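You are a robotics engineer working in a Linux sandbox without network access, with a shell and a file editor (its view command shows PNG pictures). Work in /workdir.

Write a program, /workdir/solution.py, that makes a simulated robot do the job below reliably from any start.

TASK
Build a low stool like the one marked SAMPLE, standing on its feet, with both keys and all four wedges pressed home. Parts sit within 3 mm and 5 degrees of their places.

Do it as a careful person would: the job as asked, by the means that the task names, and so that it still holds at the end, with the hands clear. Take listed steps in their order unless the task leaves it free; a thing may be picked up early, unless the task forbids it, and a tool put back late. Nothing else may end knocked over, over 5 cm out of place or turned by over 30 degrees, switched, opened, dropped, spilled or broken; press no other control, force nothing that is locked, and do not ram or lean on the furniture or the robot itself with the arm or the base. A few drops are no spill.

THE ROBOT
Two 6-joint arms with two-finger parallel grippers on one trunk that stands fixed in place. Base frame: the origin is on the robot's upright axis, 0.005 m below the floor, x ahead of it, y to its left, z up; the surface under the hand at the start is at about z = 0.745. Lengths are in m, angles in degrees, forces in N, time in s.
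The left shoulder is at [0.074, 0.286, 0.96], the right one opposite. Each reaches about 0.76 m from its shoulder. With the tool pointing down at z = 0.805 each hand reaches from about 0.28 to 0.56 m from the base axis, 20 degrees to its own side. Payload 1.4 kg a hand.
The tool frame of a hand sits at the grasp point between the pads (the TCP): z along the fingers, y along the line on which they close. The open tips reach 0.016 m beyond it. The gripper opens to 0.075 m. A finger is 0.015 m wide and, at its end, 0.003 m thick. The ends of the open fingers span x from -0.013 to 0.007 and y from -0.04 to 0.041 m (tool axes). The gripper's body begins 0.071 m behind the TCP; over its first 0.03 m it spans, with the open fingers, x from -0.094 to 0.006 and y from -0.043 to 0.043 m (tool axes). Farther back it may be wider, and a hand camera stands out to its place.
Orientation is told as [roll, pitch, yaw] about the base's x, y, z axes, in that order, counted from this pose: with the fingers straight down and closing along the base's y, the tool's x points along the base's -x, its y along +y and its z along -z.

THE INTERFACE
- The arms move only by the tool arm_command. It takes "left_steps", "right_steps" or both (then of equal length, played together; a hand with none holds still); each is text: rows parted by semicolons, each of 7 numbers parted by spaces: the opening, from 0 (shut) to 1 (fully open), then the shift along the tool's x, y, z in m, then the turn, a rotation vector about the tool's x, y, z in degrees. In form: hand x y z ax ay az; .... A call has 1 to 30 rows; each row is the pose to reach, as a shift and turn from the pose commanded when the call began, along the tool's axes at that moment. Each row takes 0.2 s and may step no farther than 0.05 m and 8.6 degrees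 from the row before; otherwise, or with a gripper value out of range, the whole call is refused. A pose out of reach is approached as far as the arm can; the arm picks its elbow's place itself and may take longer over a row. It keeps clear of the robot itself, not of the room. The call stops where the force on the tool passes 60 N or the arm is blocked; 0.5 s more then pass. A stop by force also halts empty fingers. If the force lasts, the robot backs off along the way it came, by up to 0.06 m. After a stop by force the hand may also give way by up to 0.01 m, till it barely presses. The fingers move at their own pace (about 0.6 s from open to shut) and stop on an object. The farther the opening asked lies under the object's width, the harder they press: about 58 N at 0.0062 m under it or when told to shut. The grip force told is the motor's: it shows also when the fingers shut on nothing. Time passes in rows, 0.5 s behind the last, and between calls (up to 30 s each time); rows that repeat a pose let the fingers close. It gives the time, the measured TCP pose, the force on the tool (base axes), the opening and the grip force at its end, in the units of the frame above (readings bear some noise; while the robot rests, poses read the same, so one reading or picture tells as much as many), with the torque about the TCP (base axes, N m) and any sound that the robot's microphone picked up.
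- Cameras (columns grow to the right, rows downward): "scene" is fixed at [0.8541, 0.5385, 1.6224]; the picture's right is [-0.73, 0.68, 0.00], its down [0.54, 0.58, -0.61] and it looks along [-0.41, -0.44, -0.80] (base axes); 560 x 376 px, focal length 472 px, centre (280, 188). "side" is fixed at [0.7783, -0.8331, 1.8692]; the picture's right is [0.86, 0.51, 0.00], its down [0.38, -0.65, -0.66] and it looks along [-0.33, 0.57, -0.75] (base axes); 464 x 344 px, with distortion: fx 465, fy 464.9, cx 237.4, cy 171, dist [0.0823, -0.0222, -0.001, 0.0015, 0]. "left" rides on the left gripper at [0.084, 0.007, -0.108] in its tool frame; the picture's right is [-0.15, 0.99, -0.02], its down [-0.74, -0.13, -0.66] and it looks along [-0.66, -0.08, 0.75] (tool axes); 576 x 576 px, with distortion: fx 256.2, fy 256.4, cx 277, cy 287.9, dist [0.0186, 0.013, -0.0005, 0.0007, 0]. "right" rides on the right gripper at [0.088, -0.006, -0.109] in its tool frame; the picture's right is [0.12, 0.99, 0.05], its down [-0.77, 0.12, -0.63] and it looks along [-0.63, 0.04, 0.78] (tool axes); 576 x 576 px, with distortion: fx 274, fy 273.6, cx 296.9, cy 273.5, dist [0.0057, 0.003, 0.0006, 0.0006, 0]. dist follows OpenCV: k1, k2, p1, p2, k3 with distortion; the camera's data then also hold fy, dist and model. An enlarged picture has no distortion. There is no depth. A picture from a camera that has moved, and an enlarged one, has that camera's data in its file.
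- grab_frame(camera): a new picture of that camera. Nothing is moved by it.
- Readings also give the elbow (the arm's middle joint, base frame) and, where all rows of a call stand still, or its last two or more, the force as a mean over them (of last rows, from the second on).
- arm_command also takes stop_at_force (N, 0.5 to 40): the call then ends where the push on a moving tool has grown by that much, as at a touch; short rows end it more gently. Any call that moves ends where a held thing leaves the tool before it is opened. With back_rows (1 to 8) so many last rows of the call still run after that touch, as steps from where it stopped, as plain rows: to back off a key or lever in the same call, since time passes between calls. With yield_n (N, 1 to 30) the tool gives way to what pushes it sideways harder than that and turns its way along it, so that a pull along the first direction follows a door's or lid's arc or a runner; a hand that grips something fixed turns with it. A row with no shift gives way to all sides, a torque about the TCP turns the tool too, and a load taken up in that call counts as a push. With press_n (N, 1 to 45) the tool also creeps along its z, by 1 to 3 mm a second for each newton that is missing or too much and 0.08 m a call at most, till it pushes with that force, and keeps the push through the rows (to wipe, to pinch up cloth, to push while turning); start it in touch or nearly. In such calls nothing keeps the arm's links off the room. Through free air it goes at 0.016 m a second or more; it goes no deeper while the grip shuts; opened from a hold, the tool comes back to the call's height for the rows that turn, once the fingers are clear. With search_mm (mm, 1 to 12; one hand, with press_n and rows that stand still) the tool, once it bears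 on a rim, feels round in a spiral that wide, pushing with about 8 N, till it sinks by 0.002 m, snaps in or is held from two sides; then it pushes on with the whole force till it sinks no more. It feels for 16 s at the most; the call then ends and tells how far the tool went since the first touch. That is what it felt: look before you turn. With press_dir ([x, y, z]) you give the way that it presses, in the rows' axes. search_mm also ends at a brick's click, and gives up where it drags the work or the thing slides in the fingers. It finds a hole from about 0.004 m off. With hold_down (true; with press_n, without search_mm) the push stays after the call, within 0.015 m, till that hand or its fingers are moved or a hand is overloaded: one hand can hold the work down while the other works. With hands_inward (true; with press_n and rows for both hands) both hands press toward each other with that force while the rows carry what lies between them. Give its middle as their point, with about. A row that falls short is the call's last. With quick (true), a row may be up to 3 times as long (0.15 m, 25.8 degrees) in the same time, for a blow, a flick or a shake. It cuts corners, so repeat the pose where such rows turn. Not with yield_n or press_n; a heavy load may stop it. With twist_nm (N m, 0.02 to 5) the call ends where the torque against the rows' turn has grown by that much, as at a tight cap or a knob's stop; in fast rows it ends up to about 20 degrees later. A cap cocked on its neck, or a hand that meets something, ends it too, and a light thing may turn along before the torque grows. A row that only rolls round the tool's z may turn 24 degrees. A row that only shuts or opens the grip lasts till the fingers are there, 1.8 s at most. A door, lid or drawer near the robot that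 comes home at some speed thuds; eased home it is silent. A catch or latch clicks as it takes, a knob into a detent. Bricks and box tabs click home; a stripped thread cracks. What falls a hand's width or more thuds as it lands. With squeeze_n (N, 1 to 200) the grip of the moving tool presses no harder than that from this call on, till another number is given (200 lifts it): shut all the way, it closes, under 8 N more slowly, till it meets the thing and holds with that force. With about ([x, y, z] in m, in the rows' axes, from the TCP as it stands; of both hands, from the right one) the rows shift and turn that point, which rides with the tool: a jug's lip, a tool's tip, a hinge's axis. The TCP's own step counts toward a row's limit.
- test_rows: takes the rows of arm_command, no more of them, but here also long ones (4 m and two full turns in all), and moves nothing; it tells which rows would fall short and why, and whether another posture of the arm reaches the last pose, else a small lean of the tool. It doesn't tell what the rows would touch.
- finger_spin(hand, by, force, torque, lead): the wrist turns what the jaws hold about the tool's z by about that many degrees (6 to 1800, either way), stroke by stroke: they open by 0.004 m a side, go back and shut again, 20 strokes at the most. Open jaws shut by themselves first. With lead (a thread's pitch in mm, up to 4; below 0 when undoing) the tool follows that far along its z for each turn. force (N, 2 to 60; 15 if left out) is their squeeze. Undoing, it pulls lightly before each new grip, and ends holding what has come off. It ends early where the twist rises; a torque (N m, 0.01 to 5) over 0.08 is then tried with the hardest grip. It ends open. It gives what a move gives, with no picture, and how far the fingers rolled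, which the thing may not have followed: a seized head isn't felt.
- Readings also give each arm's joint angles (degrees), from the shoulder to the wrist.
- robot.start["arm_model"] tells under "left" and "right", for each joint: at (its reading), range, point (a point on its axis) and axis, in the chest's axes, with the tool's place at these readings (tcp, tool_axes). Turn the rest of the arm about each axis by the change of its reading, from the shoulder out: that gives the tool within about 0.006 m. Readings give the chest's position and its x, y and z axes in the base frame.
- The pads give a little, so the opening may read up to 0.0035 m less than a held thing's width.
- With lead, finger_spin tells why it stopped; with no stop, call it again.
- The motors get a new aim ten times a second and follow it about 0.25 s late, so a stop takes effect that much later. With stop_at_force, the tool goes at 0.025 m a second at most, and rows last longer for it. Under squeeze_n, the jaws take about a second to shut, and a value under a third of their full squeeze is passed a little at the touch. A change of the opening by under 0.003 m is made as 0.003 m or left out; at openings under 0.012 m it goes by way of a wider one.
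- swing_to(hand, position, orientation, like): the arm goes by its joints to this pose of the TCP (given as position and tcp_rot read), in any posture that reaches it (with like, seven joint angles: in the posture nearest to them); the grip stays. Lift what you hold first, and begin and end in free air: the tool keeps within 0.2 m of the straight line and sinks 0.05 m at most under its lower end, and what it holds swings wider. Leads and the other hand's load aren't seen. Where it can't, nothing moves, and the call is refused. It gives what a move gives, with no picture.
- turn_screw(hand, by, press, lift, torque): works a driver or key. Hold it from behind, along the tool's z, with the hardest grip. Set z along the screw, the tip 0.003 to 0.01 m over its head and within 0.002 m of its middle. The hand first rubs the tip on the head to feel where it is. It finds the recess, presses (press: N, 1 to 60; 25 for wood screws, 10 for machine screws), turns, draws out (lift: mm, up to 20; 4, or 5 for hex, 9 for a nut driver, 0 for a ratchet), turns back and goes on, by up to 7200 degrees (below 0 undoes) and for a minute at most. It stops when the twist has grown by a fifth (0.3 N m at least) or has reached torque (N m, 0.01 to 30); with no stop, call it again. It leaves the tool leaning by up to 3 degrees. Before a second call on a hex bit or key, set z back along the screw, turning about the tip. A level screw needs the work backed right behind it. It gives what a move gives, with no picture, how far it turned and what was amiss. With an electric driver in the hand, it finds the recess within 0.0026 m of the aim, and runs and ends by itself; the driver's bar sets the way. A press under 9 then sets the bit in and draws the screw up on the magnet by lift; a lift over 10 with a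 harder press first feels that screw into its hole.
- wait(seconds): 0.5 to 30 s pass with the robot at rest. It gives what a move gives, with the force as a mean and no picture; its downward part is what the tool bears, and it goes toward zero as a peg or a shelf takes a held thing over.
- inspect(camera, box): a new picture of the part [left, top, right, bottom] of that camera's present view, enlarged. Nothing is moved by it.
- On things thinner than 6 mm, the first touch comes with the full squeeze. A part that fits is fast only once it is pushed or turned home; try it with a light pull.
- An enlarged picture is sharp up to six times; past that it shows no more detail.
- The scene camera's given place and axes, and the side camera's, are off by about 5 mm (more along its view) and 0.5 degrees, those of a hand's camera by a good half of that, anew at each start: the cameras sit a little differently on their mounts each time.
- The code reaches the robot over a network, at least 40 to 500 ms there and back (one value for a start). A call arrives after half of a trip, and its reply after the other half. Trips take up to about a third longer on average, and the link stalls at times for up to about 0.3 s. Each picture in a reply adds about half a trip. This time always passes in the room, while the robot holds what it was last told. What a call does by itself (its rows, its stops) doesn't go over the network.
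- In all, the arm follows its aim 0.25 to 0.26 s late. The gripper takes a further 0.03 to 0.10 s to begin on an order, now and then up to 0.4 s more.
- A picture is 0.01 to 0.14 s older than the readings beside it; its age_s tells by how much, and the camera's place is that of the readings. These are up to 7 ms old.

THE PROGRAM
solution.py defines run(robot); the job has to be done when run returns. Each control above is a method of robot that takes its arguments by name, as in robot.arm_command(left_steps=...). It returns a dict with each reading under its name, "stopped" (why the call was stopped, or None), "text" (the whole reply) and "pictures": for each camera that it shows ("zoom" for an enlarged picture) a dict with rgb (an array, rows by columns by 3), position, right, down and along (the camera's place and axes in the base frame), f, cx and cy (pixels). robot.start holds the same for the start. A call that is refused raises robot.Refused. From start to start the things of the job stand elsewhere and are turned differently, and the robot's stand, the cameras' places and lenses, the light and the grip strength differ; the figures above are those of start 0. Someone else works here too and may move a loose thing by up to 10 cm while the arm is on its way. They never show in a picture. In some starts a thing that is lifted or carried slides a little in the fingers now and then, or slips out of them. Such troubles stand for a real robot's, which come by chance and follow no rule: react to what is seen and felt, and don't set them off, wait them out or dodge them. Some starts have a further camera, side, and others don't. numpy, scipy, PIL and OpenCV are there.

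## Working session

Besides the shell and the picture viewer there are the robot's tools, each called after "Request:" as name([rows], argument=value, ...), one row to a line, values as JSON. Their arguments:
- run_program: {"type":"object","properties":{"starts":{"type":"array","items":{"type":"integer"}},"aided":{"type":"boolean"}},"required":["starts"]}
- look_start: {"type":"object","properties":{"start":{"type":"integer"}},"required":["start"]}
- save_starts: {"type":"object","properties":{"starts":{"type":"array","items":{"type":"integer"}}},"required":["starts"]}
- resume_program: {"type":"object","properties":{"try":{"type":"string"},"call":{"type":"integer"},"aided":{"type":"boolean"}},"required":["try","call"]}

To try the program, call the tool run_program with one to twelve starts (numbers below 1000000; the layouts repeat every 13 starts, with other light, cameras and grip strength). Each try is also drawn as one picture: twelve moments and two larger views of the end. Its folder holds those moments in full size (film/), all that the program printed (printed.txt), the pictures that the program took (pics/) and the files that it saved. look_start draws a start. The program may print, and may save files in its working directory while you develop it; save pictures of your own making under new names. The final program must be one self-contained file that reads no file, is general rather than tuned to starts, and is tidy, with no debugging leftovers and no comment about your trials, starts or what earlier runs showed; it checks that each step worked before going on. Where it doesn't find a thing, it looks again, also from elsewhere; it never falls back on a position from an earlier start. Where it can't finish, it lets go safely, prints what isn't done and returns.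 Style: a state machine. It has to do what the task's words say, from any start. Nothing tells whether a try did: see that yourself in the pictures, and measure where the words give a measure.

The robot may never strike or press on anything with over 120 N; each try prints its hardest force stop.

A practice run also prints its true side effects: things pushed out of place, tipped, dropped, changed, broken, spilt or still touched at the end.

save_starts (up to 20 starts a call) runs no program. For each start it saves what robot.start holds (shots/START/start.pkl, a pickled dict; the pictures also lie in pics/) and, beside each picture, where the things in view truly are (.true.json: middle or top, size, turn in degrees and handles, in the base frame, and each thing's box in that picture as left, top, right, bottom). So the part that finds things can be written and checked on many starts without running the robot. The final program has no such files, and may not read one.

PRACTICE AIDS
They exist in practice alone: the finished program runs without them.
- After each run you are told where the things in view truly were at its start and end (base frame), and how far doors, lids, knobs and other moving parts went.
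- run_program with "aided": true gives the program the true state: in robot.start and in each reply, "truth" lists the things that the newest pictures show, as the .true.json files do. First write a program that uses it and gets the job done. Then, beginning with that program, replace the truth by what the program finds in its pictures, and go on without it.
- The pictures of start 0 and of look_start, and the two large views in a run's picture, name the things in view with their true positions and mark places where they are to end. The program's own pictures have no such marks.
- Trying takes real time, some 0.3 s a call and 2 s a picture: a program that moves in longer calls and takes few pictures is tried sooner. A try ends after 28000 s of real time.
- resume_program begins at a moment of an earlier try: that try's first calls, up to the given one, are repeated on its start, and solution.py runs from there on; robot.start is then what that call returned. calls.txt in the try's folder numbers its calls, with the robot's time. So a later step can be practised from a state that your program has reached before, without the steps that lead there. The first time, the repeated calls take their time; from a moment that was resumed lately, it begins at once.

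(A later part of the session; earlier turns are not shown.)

Request:
run_program(starts=[101,102,103,104,105,106,107,108,109,110,111,112])

```text
start 101: the program ran to its end; ended at 1237 s after 881 calls; force stops 0; side effects: none; picture: runs/103_start101/film.png
truly, at the start (base frame, m): stool stretcher middle [0.677, -0.047, 0.77], turned -178.0 degrees; stool end middle [0.603, -0.165, 0.822], turned -83.0 degrees; stool foot middle [0.488, 0.077, 0.76], turned 97.0 degrees; seat board middle [0.437, 0.258, 0.758], turned 31.0 degrees; tusk key middle [0.476, -0.21, 0.783], turned -83.0 degrees; stool end middle [0.612, -0.24, 0.822], turned -83.0 degrees; stool foot middle [0.543, 0.604, 0.76], turned 161.0 degrees; seat board middle [0.549, 0.447, 0.758], turned -156.0 degrees; tusk key middle [0.483, -0.266, 0.783], turned -83.0 degrees; tenon wedge middle [0.42, -0.172, 0.774], turned -83.0 degrees; tenon wedge middle [0.425, -0.217, 0.774], turned -83.0 degrees; tenon wedge middle [0.43, -0.262, 0.774], turned -83.0 degrees; tenon wedge middle [0.436, -0.306, 0.774], turned -83.0 degrees
truly, at the end (base frame, m): stool stretcher middle [0.427, -0.002, 0.822], turned -79.0 degrees; stool end middle [0.41, 0.085, 0.824], turned -79.0 degrees; stool foot middle [0.409, 0.085, 0.76], turned 101.0 degrees; seat board middle [0.395, -0.008, 0.883], turned -79.0 degrees; tusk key middle [0.406, 0.101, 0.834], turned -79.0 degrees; stool end middle [0.444, -0.09, 0.824], turned -79.0 degrees; stool foot middle [0.444, -0.09, 0.76], turned 101.0 degrees; seat board middle [0.458, 0.004, 0.883], turned 101.0 degrees; tusk key middle [0.447, -0.105, 0.835], turned 101.0 degrees; tenon wedge middle [0.412, -0.096, 0.896], turned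 -80.0 degrees; tenon wedge middle [0.378, 0.079, 0.896], turned -79.0 degrees; tenon wedge middle [0.441, 0.091, 0.896], turned -79.0 degrees; tenon wedge middle [0.475, -0.084, 0.896], turned -78.0 degrees
Setback in clear_site: stopped in row 6 (left hand): the held thing left the tool; the commanded pose is now the measured one
Done: the stool is built.

start 102: the program ran to its end; ended at 1074 s after 855 calls; force stops 0; side effects: none; picture: runs/103_start102/film.png
truly, at the start (base frame, m): stool stretcher middle [0.477, -0.211, 0.766], turned 86.0 degrees; stool end middle [0.511, -0.432, 0.82], turned -99.0 degrees; stool foot middle [0.599, -0.16, 0.757], turned -30.0 degrees; seat board middle [0.527, 0.081, 0.754], turned -23.0 degrees; tusk key middle [0.377, -0.44, 0.78], turned -99.0 degrees; stool end middle [0.499, -0.508, 0.82], turned -99.0 degrees; stool foot middle [0.63, 0.293, 0.757], turned -147.0 degrees; seat board middle [0.537, 0.191, 0.754], turned -14.0 degrees; tusk key middle [0.368, -0.498, 0.78], turned -99.0 degrees; tenon wedge middle [0.331, -0.387, 0.77], turned -99.0 degrees; tenon wedge middle [0.324, -0.433, 0.77], turned -99.0 degrees; tenon wedge middle [0.317, -0.479, 0.77], turned -99.0 degrees; tenon wedge middle [0.31, -0.525, 0.77], turned -99.0 degrees
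truly, at the end (base frame, m): stool stretcher middle [0.398, -0.164, 0.82], turned 81.0 degrees; stool end middle [0.413, -0.073, 0.822], turned -99.0 degrees; stool foot middle [0.384, -0.255, 0.757], turned -99.0 degrees; seat board middle [0.43, -0.169, 0.883], turned -99.0 degrees; tusk key middle [0.416, -0.057, 0.833], turned 81.0 degrees; stool end middle [0.384, -0.255, 0.822], turned 81.0 degrees; stool foot middle [0.413, -0.073, 0.757], turned -99.0 degrees; seat board middle [0.366, -0.159, 0.883], turned -99.0 degrees; tusk key middle [0.381, -0.271, 0.833], turned 81.0 degrees; tenon wedge middle [0.381, -0.068, 0.896], turned -100.0 degrees; tenon wedge middle [0.445, -0.079, 0.896], turned -99.0 degrees; tenon wedge middle [0.351, -0.25, 0.896], turned -99.0 degrees; tenon wedge middle [0.416, -0.26, 0.896], turned -99.0 degrees
Done: the stool is built.

start 103: the program ran to its end; ended at 1042 s after 875 calls; force stops 0; side effects: none; picture: runs/103_start103/film.png
truly, at the start (base frame, m): stool stretcher middle [0.467, -0.015, 0.752], turned -82.0 degrees; stool end middle [0.596, -0.25, 0.806], turned -93.0 degrees; stool foot middle [0.582, 0.079, 0.742], turned 60.0 degrees; seat board middle [0.536, 0.236, 0.739], turned -10.0 degrees; tusk key middle [0.464, -0.273, 0.765], turned -93.0 degrees; stool end middle [0.592, -0.328, 0.806], turned -93.0 degrees; stool foot middle [0.572, 0.483, 0.742], turned -81.0 degrees; seat board middle [0.549, 0.358, 0.739], turned -3.0 degrees; tusk key middle [0.461, -0.331, 0.765], turned -93.0 degrees; tenon wedge middle [0.413, -0.224, 0.756], turned -93.0 degrees; tenon wedge middle [0.411, -0.271, 0.756], turned -93.0 degrees; tenon wedge middle [0.408, -0.317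, 0.756], turned -93.0 degrees; tenon wedge middle [0.406, -0.364, 0.756], turned -93.0 degrees
truly, at the end (base frame, m): stool stretcher middle [0.456, -0.046, 0.806], turned -89.0 degrees; stool end middle [0.455, 0.046, 0.808], turned -90.0 degrees; stool foot middle [0.457, -0.138, 0.742], turned 91.0 degrees; seat board middle [0.423, -0.046, 0.869], turned -89.0 degrees; tusk key middle [0.455, 0.063, 0.819], turned -90.0 degrees; stool end middle [0.457, -0.138, 0.808], turned -89.0 degrees; stool foot middle [0.455, 0.046, 0.742], turned -90.0 degrees; seat board middle [0.489, -0.046, 0.869], turned -89.0 degrees; tusk key middle [0.458, -0.154, 0.819], turned 91.0 degrees; tenon wedge middle [0.422, 0.046, 0.882], turned -90.0 degrees; tenon wedge middle [0.488, 0.046, 0.882], turned -89.0 degrees; tenon wedge middle [0.424, -0.138, 0.882], turned -90.0 degrees; tenon wedge middle [0.49, -0.137, 0.882], turned -90.0 degrees
Setback in clear_site: the foot isn't where it should be
Done: the stool is built.

start 104: the program ran to its end; ended at 1319 s after 971 calls; force stops 0; side effects: none; picture: runs/103_start104/film.png
truly, at the start (base frame, m): stool stretcher middle [0.498, -0.254, 0.767], turned 179.0 degrees; stool end middle [0.473, -0.36, 0.822], turned -96.0 degrees; stool foot middle [0.365, 0.092, 0.757], turned -158.0 degrees; seat board middle [0.44, -0.083, 0.754], turned 40.0 degrees; tusk key middle [0.34, -0.376, 0.78], turned -96.0 degrees; stool end middle [0.465, -0.439, 0.822], turned -96.0 degrees; stool foot middle [0.546, 0.133, 0.757], turned 173.0 degrees; seat board middle [0.358, 0.399, 0.754], turned 81.0 degrees; tusk key middle [0.334, -0.435, 0.78], turned -96.0 degrees; tenon wedge middle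 [0.291, -0.324, 0.771], turned -96.0 degrees; tenon wedge middle [0.286, -0.371, 0.771], turned -96.0 degrees; tenon wedge middle [0.281, -0.418, 0.771], turned -96.0 degrees; tenon wedge middle [0.276, -0.466, 0.771], turned -96.0 degrees
truly, at the end (base frame, m): stool stretcher middle [0.381, -0.094, 0.822], turned -89.0 degrees; stool end middle [0.379, 0.0, 0.824], turned -89.0 degrees; stool foot middle [0.382, -0.188, 0.757], turned -89.0 degrees; seat board middle [0.414, -0.093, 0.886], turned 91.0 degrees; tusk key middle [0.379, 0.017, 0.835], turned 91.0 degrees; stool end middle [0.382, -0.188, 0.824], turned -89.0 degrees; stool foot middle [0.379, 0.001, 0.757], turned 91.0 degrees; seat board middle [0.347, -0.095, 0.886], turned -89.0 degrees; tusk key middle [0.383, -0.204, 0.835], turned 91.0 degrees; tenon wedge middle [0.346, -0.001, 0.899], turned -89.0 degrees; tenon wedge middle [0.413, 0.0, 0.899], turned 91.0 degrees; tenon wedge middle [0.349, -0.188, 0.899], turned -89.0 degrees; tenon wedge middle [0.416, -0.187, 0.899], turned -89.0 degrees
Setback in clear_site: the foot isn't where it should be
Done: the stool is built.

start 105: the program ran to its end; ended at 1454 s after 1255 calls; force stops 0; side effects: none; picture: runs/103_start105/film.png
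truly, at the start (base frame, m): stool stretcher middle [0.504, -0.264, 0.759], turned -7.0 degrees; stool end middle [0.541, -0.368, 0.812], turned -95.0 degrees; stool foot middle [0.591, -0.016, 0.75], turned 129.0 degrees; seat board middle [0.538, 0.144, 0.747], turned 3.0 degrees; tusk key middle [0.408, -0.385, 0.772], turned -95.0 degrees; stool end middle [0.534, -0.443, 0.812], turned -95.0 degrees; stool foot middle [0.631, 0.421, 0.75], turned 98.0 degrees; seat board middle [0.588, 0.245, 0.747], turned 165.0 degrees; tusk key middle [0.402, -0.441, 0.772], turned -95.0 degrees; tenon wedge middle [0.36, -0.336, 0.763], turned -95.0 degrees; tenon wedge middle [0.356, -0.381, 0.763], turned -95.0 degrees; tenon wedge middle [0.352, -0.426, 0.763], turned -95.0 degrees; tenon wedge middle [0.347, -0.471, 0.763], turned -95.0 degrees
truly, at the end (base frame, m): stool stretcher middle [0.428, -0.1, 0.812], turned 82.0 degrees; stool end middle [0.441, -0.011, 0.814], turned -98.0 degrees; stool foot middle [0.416, -0.188, 0.75], turned 83.0 degrees; seat board middle [0.397, -0.096, 0.873], turned -98.0 degrees; tusk key middle [0.443, 0.005, 0.825], turned 82.0 degrees; stool end middle [0.416, -0.188, 0.814], turned 82.0 degrees; stool foot middle [0.441, -0.01, 0.75], turned 83.0 degrees; seat board middle [0.46, -0.104, 0.873], turned 82.0 degrees; tusk key middle [0.414, -0.204, 0.824], turned 82.0 degrees; tenon wedge middle [0.409, -0.007, 0.886], turned -98.0 degrees; tenon wedge middle [0.472, -0.016, 0.886], turned -98.0 degrees; tenon wedge middle [0.384, -0.184, 0.886], turned -97.0 degrees; tenon wedge middle [0.448, -0.193, 0.886], turned -98.0 degrees
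Done: the stool is built.

start 106: the program ran to its end; ended at 1294 s after 853 calls; force stops 0; side effects: none; picture: runs/103_start106/film.png
truly, at the start (base frame, m): stool stretcher middle [0.605, 0.14, 0.758], turned -99.0 degrees; stool end middle [0.622, -0.1, 0.81], turned -83.0 degrees; stool foot middle [0.477, 0.062, 0.748], turned 9.0 degrees; seat board middle [0.53, 0.407, 0.746], turned 35.0 degrees; tusk key middle [0.495, -0.144, 0.771], turned -83.0 degrees; stool end middle [0.631, -0.173, 0.81], turned -83.0 degrees; stool foot middle [0.385, 0.656, 0.748], turned -111.0 degrees; seat board middle [0.493, 0.553, 0.746], turned 12.0 degrees; tusk key middle [0.501, -0.2, 0.771], turned -83.0 degrees; tenon wedge middle [0.439, -0.107, 0.761], turned -83.0 degrees; tenon wedge middle [0.444, -0.152, 0.761], turned -83.0 degrees; tenon wedge middle [0.449, -0.196, 0.761], turned -83.0 degrees; tenon wedge middle [0.455, -0.24, 0.761], turned -83.0 degrees
truly, at the end (base frame, m): stool stretcher middle [0.443, 0.061, 0.809], turned 100.0 degrees; stool end middle [0.427, 0.148, 0.811], turned -79.0 degrees; stool foot middle [0.427, 0.148, 0.748], turned 101.0 degrees; seat board middle [0.412, 0.055, 0.87], turned -80.0 degrees; tusk key middle [0.424, 0.163, 0.822], turned -79.0 degrees; stool end middle [0.459, -0.026, 0.811], turned -79.0 degrees; stool foot middle [0.459, -0.026, 0.748], turned -79.0 degrees; seat board middle [0.474, 0.067, 0.87], turned -80.0 degrees; tusk key middle [0.462, -0.041, 0.822], turned 101.0 degrees; tenon wedge middle [0.397, 0.142, 0.882], turned -78.0 degrees; tenon wedge middle [0.458, 0.154, 0.882], turned -79.0 degrees; tenon wedge middle [0.428, -0.031, 0.882], turned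 -79.0 degrees; tenon wedge middle [0.49, -0.019, 0.882], turned -79.0 degrees
Done: the stool is built.

start 107: the program ran to its end; ended at 1389 s after 964 calls; force stops 0; side effects: none; picture: runs/103_start107/film.png
truly, at the start (base frame, m): stool stretcher middle [0.446, 0.048, 0.755], turned -151.0 degrees; stool end middle [0.485, -0.203, 0.808], turned -94.0 degrees; stool foot middle [0.546, 0.198, 0.745], turned -137.0 degrees; seat board middle [0.441, 0.336, 0.743], turned -4.0 degrees; tusk key middle [0.352, -0.224, 0.768], turned -94.0 degrees; stool end middle [0.48, -0.279, 0.808], turned -94.0 degrees; stool foot middle [0.512, 0.515, 0.745], turned 66.0 degrees; seat board middle [0.441, 0.434, 0.743], turned 174.0 degrees; tusk key middle [0.349, -0.281, 0.768], turned -94.0 degrees; tenon wedge middle [0.303, -0.175, 0.759], turned -94.0 degrees; tenon wedge middle [0.3, -0.221, 0.759], turned -94.0 degrees; tenon wedge middle [0.297, -0.267, 0.759], turned -94.0 degrees; tenon wedge middle [0.294, -0.313, 0.759], turned -94.0 degrees
truly, at the end (base frame, m): stool stretcher middle [0.352, -0.001, 0.808], turned -88.0 degrees; stool end middle [0.349, 0.09, 0.81], turned -88.0 degrees; stool foot middle [0.349, 0.091, 0.745], turned -88.0 degrees; seat board middle [0.319, -0.002, 0.871], turned -88.0 degrees; tusk key middle [0.349, 0.106, 0.821], turned -88.0 degrees; stool end middle [0.355, -0.092, 0.81], turned -89.0 degrees; stool foot middle [0.355, -0.092, 0.745], turned 91.0 degrees; seat board middle [0.384, 0.0, 0.871], turned 92.0 degrees; tusk key middle [0.355, -0.108, 0.821], turned 92.0 degrees; tenon wedge middle [0.316, 0.089, 0.883], turned 92.0 degrees; tenon wedge middle [0.381, 0.091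, 0.883], turned -88.0 degrees; tenon wedge middle [0.322, -0.092, 0.883], turned -89.0 degrees; tenon wedge middle [0.387, -0.091, 0.883], turned -87.0 degrees
Setback in clear_site: stopped in row 5 (left hand): the held thing left the tool; the commanded pose is now the measured one
Setback in fetch_part: stopped in row 5 (left hand): the held thing left the tool; the commanded pose is now the measured one
Done: the stool is built.

start 108: the program ran to its end; ended at 1388 s after 856 calls; force stops 0; side effects: none; picture: runs/103_start108/film.png
truly, at the start (base frame, m): stool stretcher middle [0.63, 0.028, 0.763], turned -162.0 degrees; stool end middle [0.637, -0.086, 0.816], turned -77.0 degrees; stool foot middle [0.438, 0.346, 0.754], turned 0.0 degrees; seat board middle [0.516, 0.183, 0.751], turned 0.0 degrees; tusk key middle [0.516, -0.144, 0.777], turned -77.0 degrees; stool end middle [0.654, -0.16, 0.816], turned -77.0 degrees; stool foot middle [0.404, 0.596, 0.754], turned -36.0 degrees; seat board middle [0.438, 0.502, 0.751], turned 26.0 degrees; tusk key middle [0.528, -0.199, 0.777], turned -77.0 degrees; tenon wedge middle [0.455, -0.112, 0.767], turned -77.0 degrees; tenon wedge middle [0.465, -0.156, 0.767], turned -77.0 degrees; tenon wedge middle [0.475, -0.201, 0.767], turned -77.0 degrees; tenon wedge middle [0.485, -0.245, 0.767], turned -77.0 degrees
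truly, at the end (base frame, m): stool stretcher middle [0.434, 0.12, 0.816], turned -80.0 degrees; stool end middle [0.417, 0.209, 0.818], turned -80.0 degrees; stool foot middle [0.45, 0.032, 0.754], turned -80.0 degrees; seat board middle [0.466, 0.126, 0.878], turned -79.0 degrees; tusk key middle [0.414, 0.225, 0.828], turned -79.0 degrees; stool end middle [0.45, 0.032, 0.818], turned -80.0 degrees; stool foot middle [0.417, 0.209, 0.754], turned -81.0 degrees; seat board middle [0.402, 0.115, 0.878], turned -80.0 degrees; tusk key middle [0.453, 0.016, 0.828], turned 101.0 degrees; tenon wedge middle [0.385, 0.204, 0.89], turned -80.0 degrees; tenon wedge middle [0.418, 0.026, 0.89], turned -80.0 degrees; tenon wedge middle [0.449, 0.214, 0.89], turned -80.0 degrees; tenon wedge middle [0.482, 0.037, 0.89], turned -80.0 degrees
Done: the stool is built.

start 109: the program ran to its end; ended at 1269 s after 1018 calls; force stops 0; side effects: none; picture: runs/103_start109/film.png
truly, at the start (base frame, m): stool stretcher middle [0.44, -0.108, 0.757], turned -17.0 degrees; stool end middle [0.493, -0.332, 0.81], turned -97.0 degrees; stool foot middle [0.463, 0.048, 0.748], turned 77.0 degrees; seat board middle [0.459, 0.22, 0.745], turned -4.0 degrees; tusk key middle [0.359, -0.345, 0.77], turned -97.0 degrees; stool end middle [0.484, -0.406, 0.81], turned -97.0 degrees; stool foot middle [0.369, 0.403, 0.748], turned -16.0 degrees; seat board middle [0.542, 0.289, 0.745], turned -3.0 degrees; tusk key middle [0.352, -0.401, 0.77], turned -97.0 degrees; tenon wedge middle [0.313, -0.295, 0.761], turned -97.0 degrees; tenon wedge middle [0.307, -0.34, 0.761], turned -97.0 degrees; tenon wedge middle [0.302, -0.384, 0.761], turned -97.0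 degrees; tenon wedge middle [0.297, -0.429, 0.761], turned -97.0 degrees
truly, at the end (base frame, m): stool stretcher middle [0.382, -0.105, 0.81], turned 91.0 degrees; stool end middle [0.381, -0.015, 0.812], turned -89.0 degrees; stool foot middle [0.381, -0.015, 0.748], turned 91.0 degrees; seat board middle [0.35, -0.105, 0.871], turned -89.0 degrees; tusk key middle [0.381, 0.001, 0.822], turned -89.0 degrees; stool end middle [0.383, -0.194, 0.812], turned 90.0 degrees; stool foot middle [0.383, -0.194, 0.748], turned -90.0 degrees; seat board middle [0.414, -0.105, 0.871], turned -89.0 degrees; tusk key middle [0.383, -0.21, 0.822], turned 90.0 degrees; tenon wedge middle [0.349, -0.016, 0.883], turned -90.0 degrees; tenon wedge middle [0.413, -0.015, 0.883], turned -89.0 degrees; tenon wedge middle [0.351, -0.195, 0.883], turned -90.0 degrees; tenon wedge middle [0.415, -0.194, 0.883], turned -89.0 degrees
Setback in start_pin: the wedge isn't where it should be
Setback in fetch_part: the wedge isn't where it should be
Setback in fetch_part: the wedge isn't where it should be
Done: the stool is built.

start 110: the program ran to its end; ended at 774 s after 459 calls; force stops 0; side effects: none; picture: runs/103_start110/film.png
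truly, at the start (base frame, m): stool stretcher middle [0.457, -0.335, 0.76], turned -17.0 degrees; stool end middle [0.434, -0.446, 0.814], turned -102.0 degrees; stool foot middle [0.495, -0.199, 0.75], turned 16.0 degrees; seat board middle [0.472, 0.013, 0.747], turned -7.0 degrees; tusk key middle [0.3, -0.449, 0.773], turned -102.0 degrees; stool end middle [0.419, -0.522, 0.814], turned -102.0 degrees; stool foot middle [0.532, 0.315, 0.75], turned 1.0 degrees; seat board middle [0.57, 0.122, 0.747], turned -11.0 degrees; tusk key middle [0.288, -0.505, 0.773], turned -102.0 degrees; tenon wedge middle [0.257, -0.394, 0.764], turned -102.0 degrees; tenon wedge middle [0.248, -0.439, 0.764], turned -102.0 degrees; tenon wedge middle [0.238, -0.484, 0.764], turned -102.0 degrees; tenon wedge middle [0.229, -0.53, 0.764], turned -102.0 degrees
truly, at the end (base frame, m): stool stretcher middle [0.434, 0.214, 0.76], turned -150.0 degrees; stool end middle [0.393, 0.018, 0.816], turned -100.0 degrees; stool foot middle [0.351, -0.225, 0.75], turned -100.0 degrees; seat board middle [0.474, -0.62, 0.747], turned -11.0 degrees; tusk key middle [0.3, -0.449, 0.773], turned -102.0 degrees; stool end middle [0.419, -0.522, 0.814], turned -102.0 degrees; stool foot middle [0.393, 0.018, 0.75], turned 80.0 degrees; seat board middle [0.57, 0.122, 0.747], turned -11.0 degrees; tusk key middle [0.288, -0.505, 0.773], turned -102.0 degrees; tenon wedge middle [0.257, -0.394, 0.764], turned -102.0 degrees; tenon wedge middle [0.248, -0.439, 0.764], turned -102.0 degrees; tenon wedge middle [0.238, -0.484, 0.764], turned -102.0 degrees; tenon wedge middle [0.229, -0.53, 0.764], turned -102.0 degrees
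Setback in fit_stretcher: stopped in row 5 (right hand): the held thing left the tool; the commanded pose is now the measured one
Setback in tip_part: no free way for the right arm
Setback in tip_part: the stretcher isn't where it should be
Setback in fetch_part: no free way for the right arm
Setback in fetch_part: no free way for the right arm
Setback in fetch_part: no free way for the right arm
Setback in fetch_part: no free way for the right arm
Setback in fetch_part: no free way for the right arm
Setback in fetch_part: no free way for the right arm
Setback in fetch_part: no free way for the right arm
Setback in fetch_part: no free way for the right arm
Setback in fetch_part: no free way for the right arm
Setback in fetch_part: no free way for the right arm
Setback in fetch_part: no free way for the right arm
Not done; not built in: stretcher, end, key, key, board, board, wedge, wedge, wedge, wedge; not in its place: foot, end.

start 111: the program ran to its end; ended at 1342 s after 839 calls; force stops 0; side effects: none; picture: runs/103_start111/film.png
truly, at the start (base frame, m): stool stretcher middle [0.419, -0.132, 0.768], turned -80.0 degrees; stool end middle [0.663, -0.306, 0.824], turned -75.0 degrees; stool foot middle [0.592, -0.036, 0.758], turned 42.0 degrees; seat board middle [0.455, 0.182, 0.755], turned 19.0 degrees; tusk key middle [0.544, -0.368, 0.782], turned -75.0 degrees; stool end middle [0.683, -0.382, 0.824], turned -75.0 degrees; stool foot middle [0.325, 0.428, 0.758], turned -53.0 degrees; seat board middle [0.477, 0.288, 0.755], turned 26.0 degrees; tusk key middle [0.56, -0.425, 0.782], turned -75.0 degrees; tenon wedge middle [0.48, -0.336, 0.772], turned -75.0 degrees; tenon wedge middle [0.492, -0.382, 0.772],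 turned -75.0 degrees; tenon wedge middle [0.504, -0.429, 0.772], turned -75.0 degrees; tenon wedge middle [0.516, -0.475, 0.772], turned -75.0 degrees
truly, at the end (base frame, m): stool stretcher middle [0.457, -0.103, 0.823], turned -70.0 degrees; stool end middle [0.425, -0.014, 0.826], turned -70.0 degrees; stool foot middle [0.489, -0.191, 0.758], turned -70.0 degrees; seat board middle [0.426, -0.114, 0.888], turned -70.0 degrees; tusk key middle [0.419, 0.002, 0.837], turned 110.0 degrees; stool end middle [0.489, -0.191, 0.826], turned -70.0 degrees; stool foot middle [0.425, -0.014, 0.758], turned -70.0 degrees; seat board middle [0.489, -0.092, 0.888], turned -70.0 degrees; tusk key middle [0.495, -0.207, 0.837], turned -70.0 degrees; tenon wedge middle [0.393, -0.026, 0.901], turned -70.0 degrees; tenon wedge middle [0.457, -0.003, 0.901], turned -70.0 degrees; tenon wedge middle [0.458, -0.203, 0.901], turned -70.0 degrees; tenon wedge middle [0.521, -0.18, 0.901], turned -70.0 degrees
Done: the stool is built.

start 112: the program ran to its end; ended at 1214 s after 940 calls; force stops 0; side effects: none; picture: runs/103_start112/film.png
truly, at the start (base frame, m): stool stretcher middle [0.503, 0.099, 0.756], turned 1.0 degrees; stool end middle [0.613, -0.252, 0.808], turned -86.0 degrees; stool foot middle [0.543, -0.023, 0.747], turned -147.0 degrees; seat board middle [0.621, 0.526, 0.744], turned -153.0 degrees; tusk key middle [0.484, -0.29, 0.769], turned -86.0 degrees; stool end middle [0.618, -0.327, 0.808], turned -86.0 degrees; stool foot middle [0.437, 0.168, 0.747], turned 99.0 degrees; seat board middle [0.496, 0.314, 0.744], turned -145.0 degrees; tusk key middle [0.487, -0.346, 0.769], turned -86.0 degrees; tenon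 wedge middle [0.429, -0.25, 0.76], turned -86.0 degrees; tenon wedge middle [0.432, -0.295, 0.76], turned -86.0 degrees; tenon wedge middle [0.435, -0.339, 0.76], turned -86.0 degrees; tenon wedge middle [0.439, -0.384, 0.76], turned -86.0 degrees
truly, at the end (base frame, m): stool stretcher middle [0.443, -0.036, 0.808], turned 91.0 degrees; stool end middle [0.44, 0.052, 0.81], turned -89.0 degrees; stool foot middle [0.441, 0.053, 0.747], turned -89.0 degrees; seat board middle [0.474, -0.036, 0.869], turned 92.0 degrees; tusk key middle [0.44, 0.069, 0.82], turned -89.0 degrees; stool end middle [0.445, -0.125, 0.81], turned -89.0 degrees; stool foot middle [0.445, -0.125, 0.747], turned 91.0 degrees; seat board middle [0.411, -0.037, 0.869], turned 91.0 degrees; tusk key middle [0.445, -0.141, 0.821], turned -89.0 degrees; tenon wedge middle [0.408, 0.052, 0.881], turned -89.0 degrees; tenon wedge middle [0.472, 0.053, 0.881], turned -88.0 degrees; tenon wedge middle [0.413, -0.126, 0.881], turned -90.0 degrees; tenon wedge middle [0.477, -0.125, 0.881], turned -88.0 degrees
Done: the stool is built.
```

View /workdir/runs/103_start110/film.png

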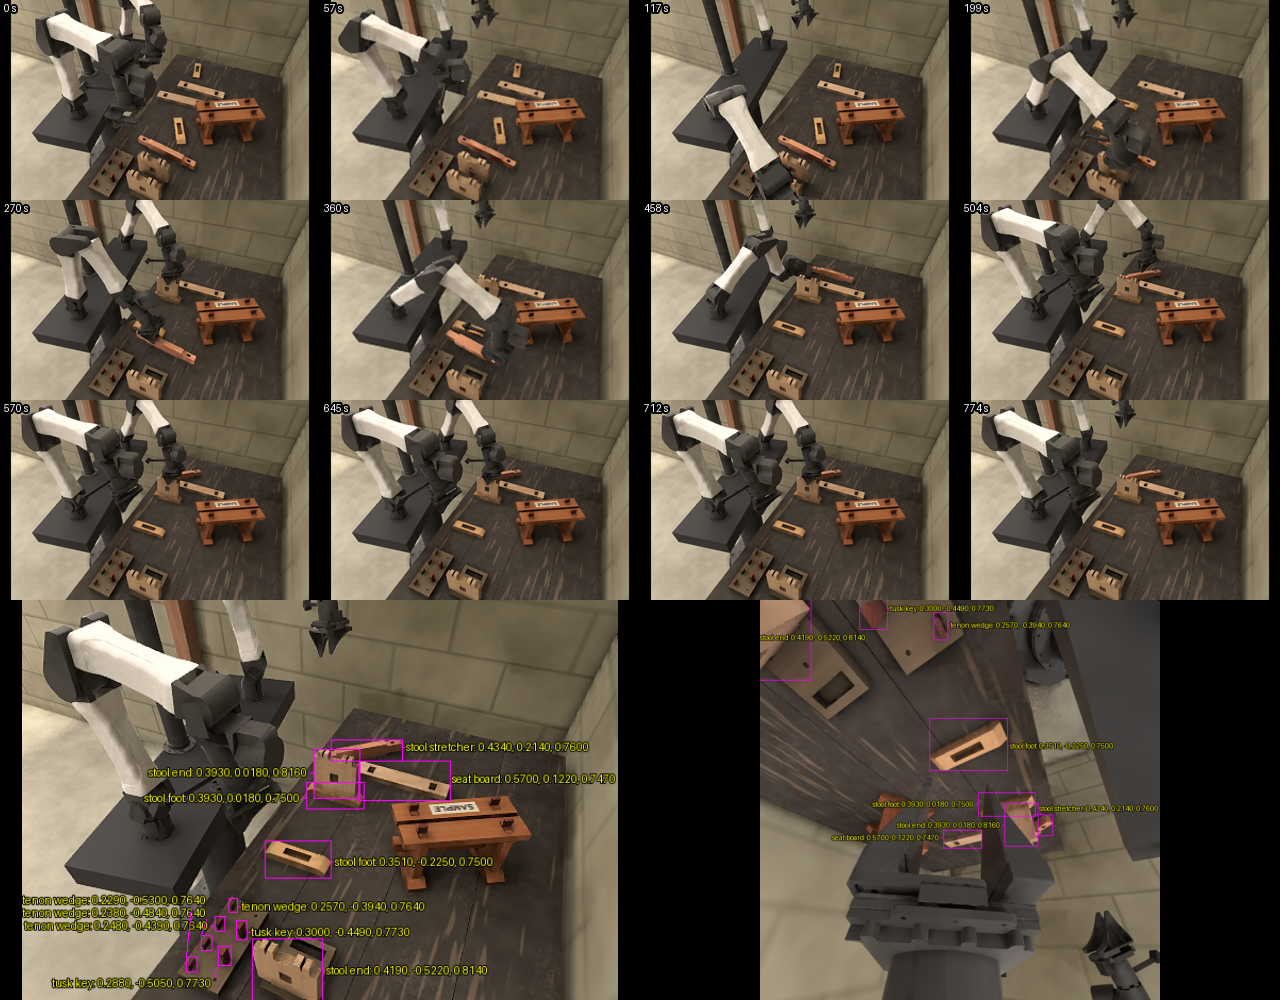

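View /workdir/runs/103_start112/film.png

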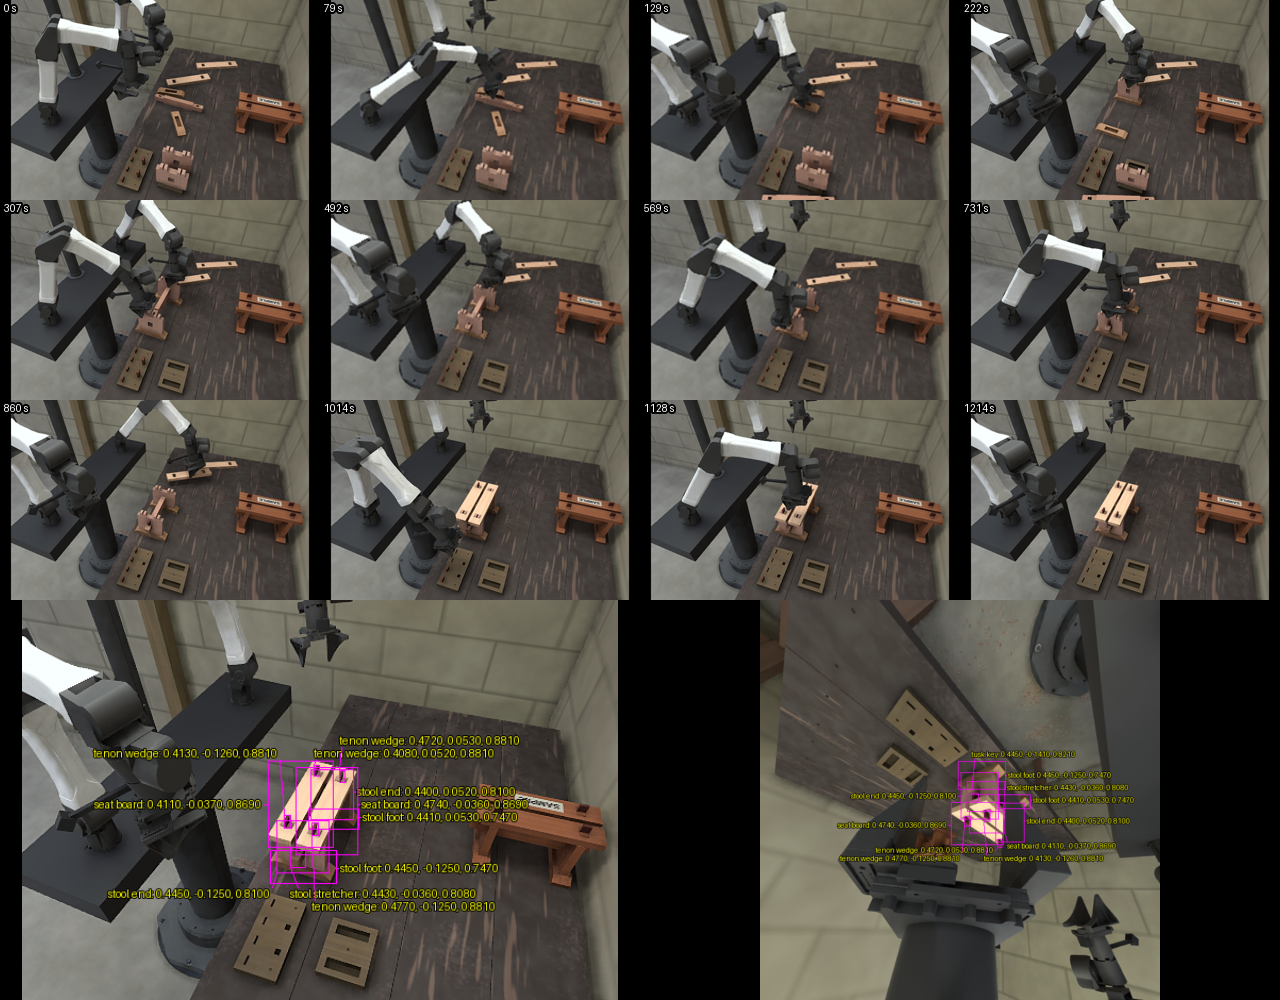

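```bash
cd /workdir && cat runs/103_start110/printed.txt && tail -150 runs/103_start110/calls.txt | cut -c1-200
```

```text
Setback in fit_stretcher: stopped in row 5 (right hand): the held thing left the tool; the commanded pose is now the measured one
Setback in tip_part: no free way for the right arm
Setback in tip_part: the stretcher isn't where it should be
Setback in fetch_part: no free way for the right arm
Setback in fetch_part: no free way for the right arm
Setback in fetch_part: no free way for the right arm
Setback in fetch_part: no free way for the right arm
Setback in fetch_part: no free way for the right arm
Setback in fetch_part: no free way for the right arm
Setback in fetch_part: no free way for the right arm
Setback in fetch_part: no free way for the right arm
Setback in fetch_part: no free way for the right arm
Setback in fetch_part: no free way for the right arm
Setback in fetch_part: no free way for the right arm
Not done; not built in: stretcher, end, key, key, board, board, wedge, wedge, wedge, wedge; not in its place: foot, end.
310 543.8 s arm_command
311 545.8 s arm_command
312 546.1 s grab_frame
313 546.5 s inspect
314 547.0 s inspect
315 547.4 s inspect
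316 551.5 s arm_command
317 553.5 s arm_command
318 553.9 s grab_frame
319 554.3 s grab_frame
320 560.4 s arm_command
321 562.4 s arm_command
322 562.8 s grab_frame
323 563.2 s inspect
324 563.6 s inspect
325 564.1 s inspect
326 568.0 s arm_command
327 570.1 s arm_command
328 570.4 s grab_frame
329 570.9 s grab_frame
330 577.3 s arm_command
331 579.3 s arm_command
332 579.7 s grab_frame
333 580.1 s inspect
334 580.5 s inspect
335 581.0 s inspect
336 584.9 s arm_command
337 587.0 s arm_command
338 587.2 s grab_frame
339 587.7 s grab_frame
340 594.3 s arm_command
341 596.3 s arm_command
342 596.6 s grab_frame
343 597.0 s inspect
344 597.5 s inspect
345 598.0 s inspect
346 602.1 s arm_command
347 604.1 s arm_command
348 604.5 s grab_frame
349 604.9 s grab_frame
350 606.7 s arm_command
351 608.5 s arm_command
352 610.6 s arm_command
353 610.9 s grab_frame
354 611.7 s grab_frame
355 612.1 s grab_frame
356 614.4 s arm_command
357 614.7 s grab_frame
358 616.9 s arm_command
359 617.2 s grab_frame
360 619.5 s arm_command
361 621.7 s arm_command
362 623.3 s arm_command
363 623.6 s grab_frame
364 624.0 s inspect
365 624.5 s inspect
366 624.9 s inspect
367 627.2 s grab_frame
368 627.7 s grab_frame
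369 634.5 s arm_command
370 636.5 s arm_command
371 636.8 s grab_frame
372 637.2 s inspect
373 637.7 s inspect
374 638.1 s inspect
375 642.2 s arm_command
376 644.2 s arm_command
377 644.6 s grab_frame
378 645.0 s grab_frame
379 651.5 s arm_command
380 653.5 s arm_command
381 653.8 s grab_frame
382 654.2 s inspect
383 654.7 s inspect
384 655.1 s inspect
385 659.2 s arm_command
386 661.2 s arm_command
387 661.5 s grab_frame
388 662.0 s grab_frame
389 668.4 s arm_command
390 670.4 s arm_command
391 670.7 s grab_frame
392 671.1 s inspect
393 671.5 s inspect
394 671.9 s inspect
395 675.9 s arm_command
396 677.9 s arm_command
397 678.2 s grab_frame
398 678.6 s grab_frame
399 685.1 s arm_command
400 687.1 s arm_command
401 687.4 s grab_frame
402 687.8 s inspect
403 688.3 s inspect
404 688.7 s inspect
405 692.7 s arm_command
406 694.7 s arm_command
407 695.0 s grab_frame
408 695.5 s grab_frame
409 701.9 s arm_command
410 704.0 s arm_command
411 704.3 s grab_frame
412 704.7 s inspect
413 705.1 s inspect
414 705.6 s inspect
415 709.6 s arm_command
416 711.6 s arm_command
417 711.9 s grab_frame
418 712.3 s grab_frame
419 714.0 s arm_command
420 716.7 s arm_command
421 718.8 s arm_command
422 719.0 s grab_frame
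423 719.8 s grab_frame
424 720.2 s grab_frame
425 722.5 s arm_command
426 722.8 s grab_frame
427 725.0 s arm_command
428 725.3 s grab_frame
429 727.6 s arm_command
430 729.8 s arm_command
431 731.4 s arm_command
432 731.7 s grab_frame
433 732.1 s inspect
434 732.5 s inspect
435 733.0 s inspect
436 735.3 s grab_frame
437 735.7 s grab_frame
438 742.0 s arm_command
439 744.1 s arm_command
440 744.4 s grab_frame
441 744.8 s inspect
442 745.2 s inspect
443 745.7 s inspect
444 749.6 s arm_command
445 751.6 s arm_command
446 751.8 s grab_frame
447 752.3 s grab_frame
448 754.6 s arm_command
449 756.6 s arm_command
450 756.9 s grab_frame
451 757.4 s inspect
452 757.8 s inspect
453 761.2 s arm_command
454 763.2 s arm_command
455 764.6 s arm_command
456 767.1 s arm_command
457 769.1 s arm_command
458 769.4 s grab_frame
459 773.8 s arm_command
```

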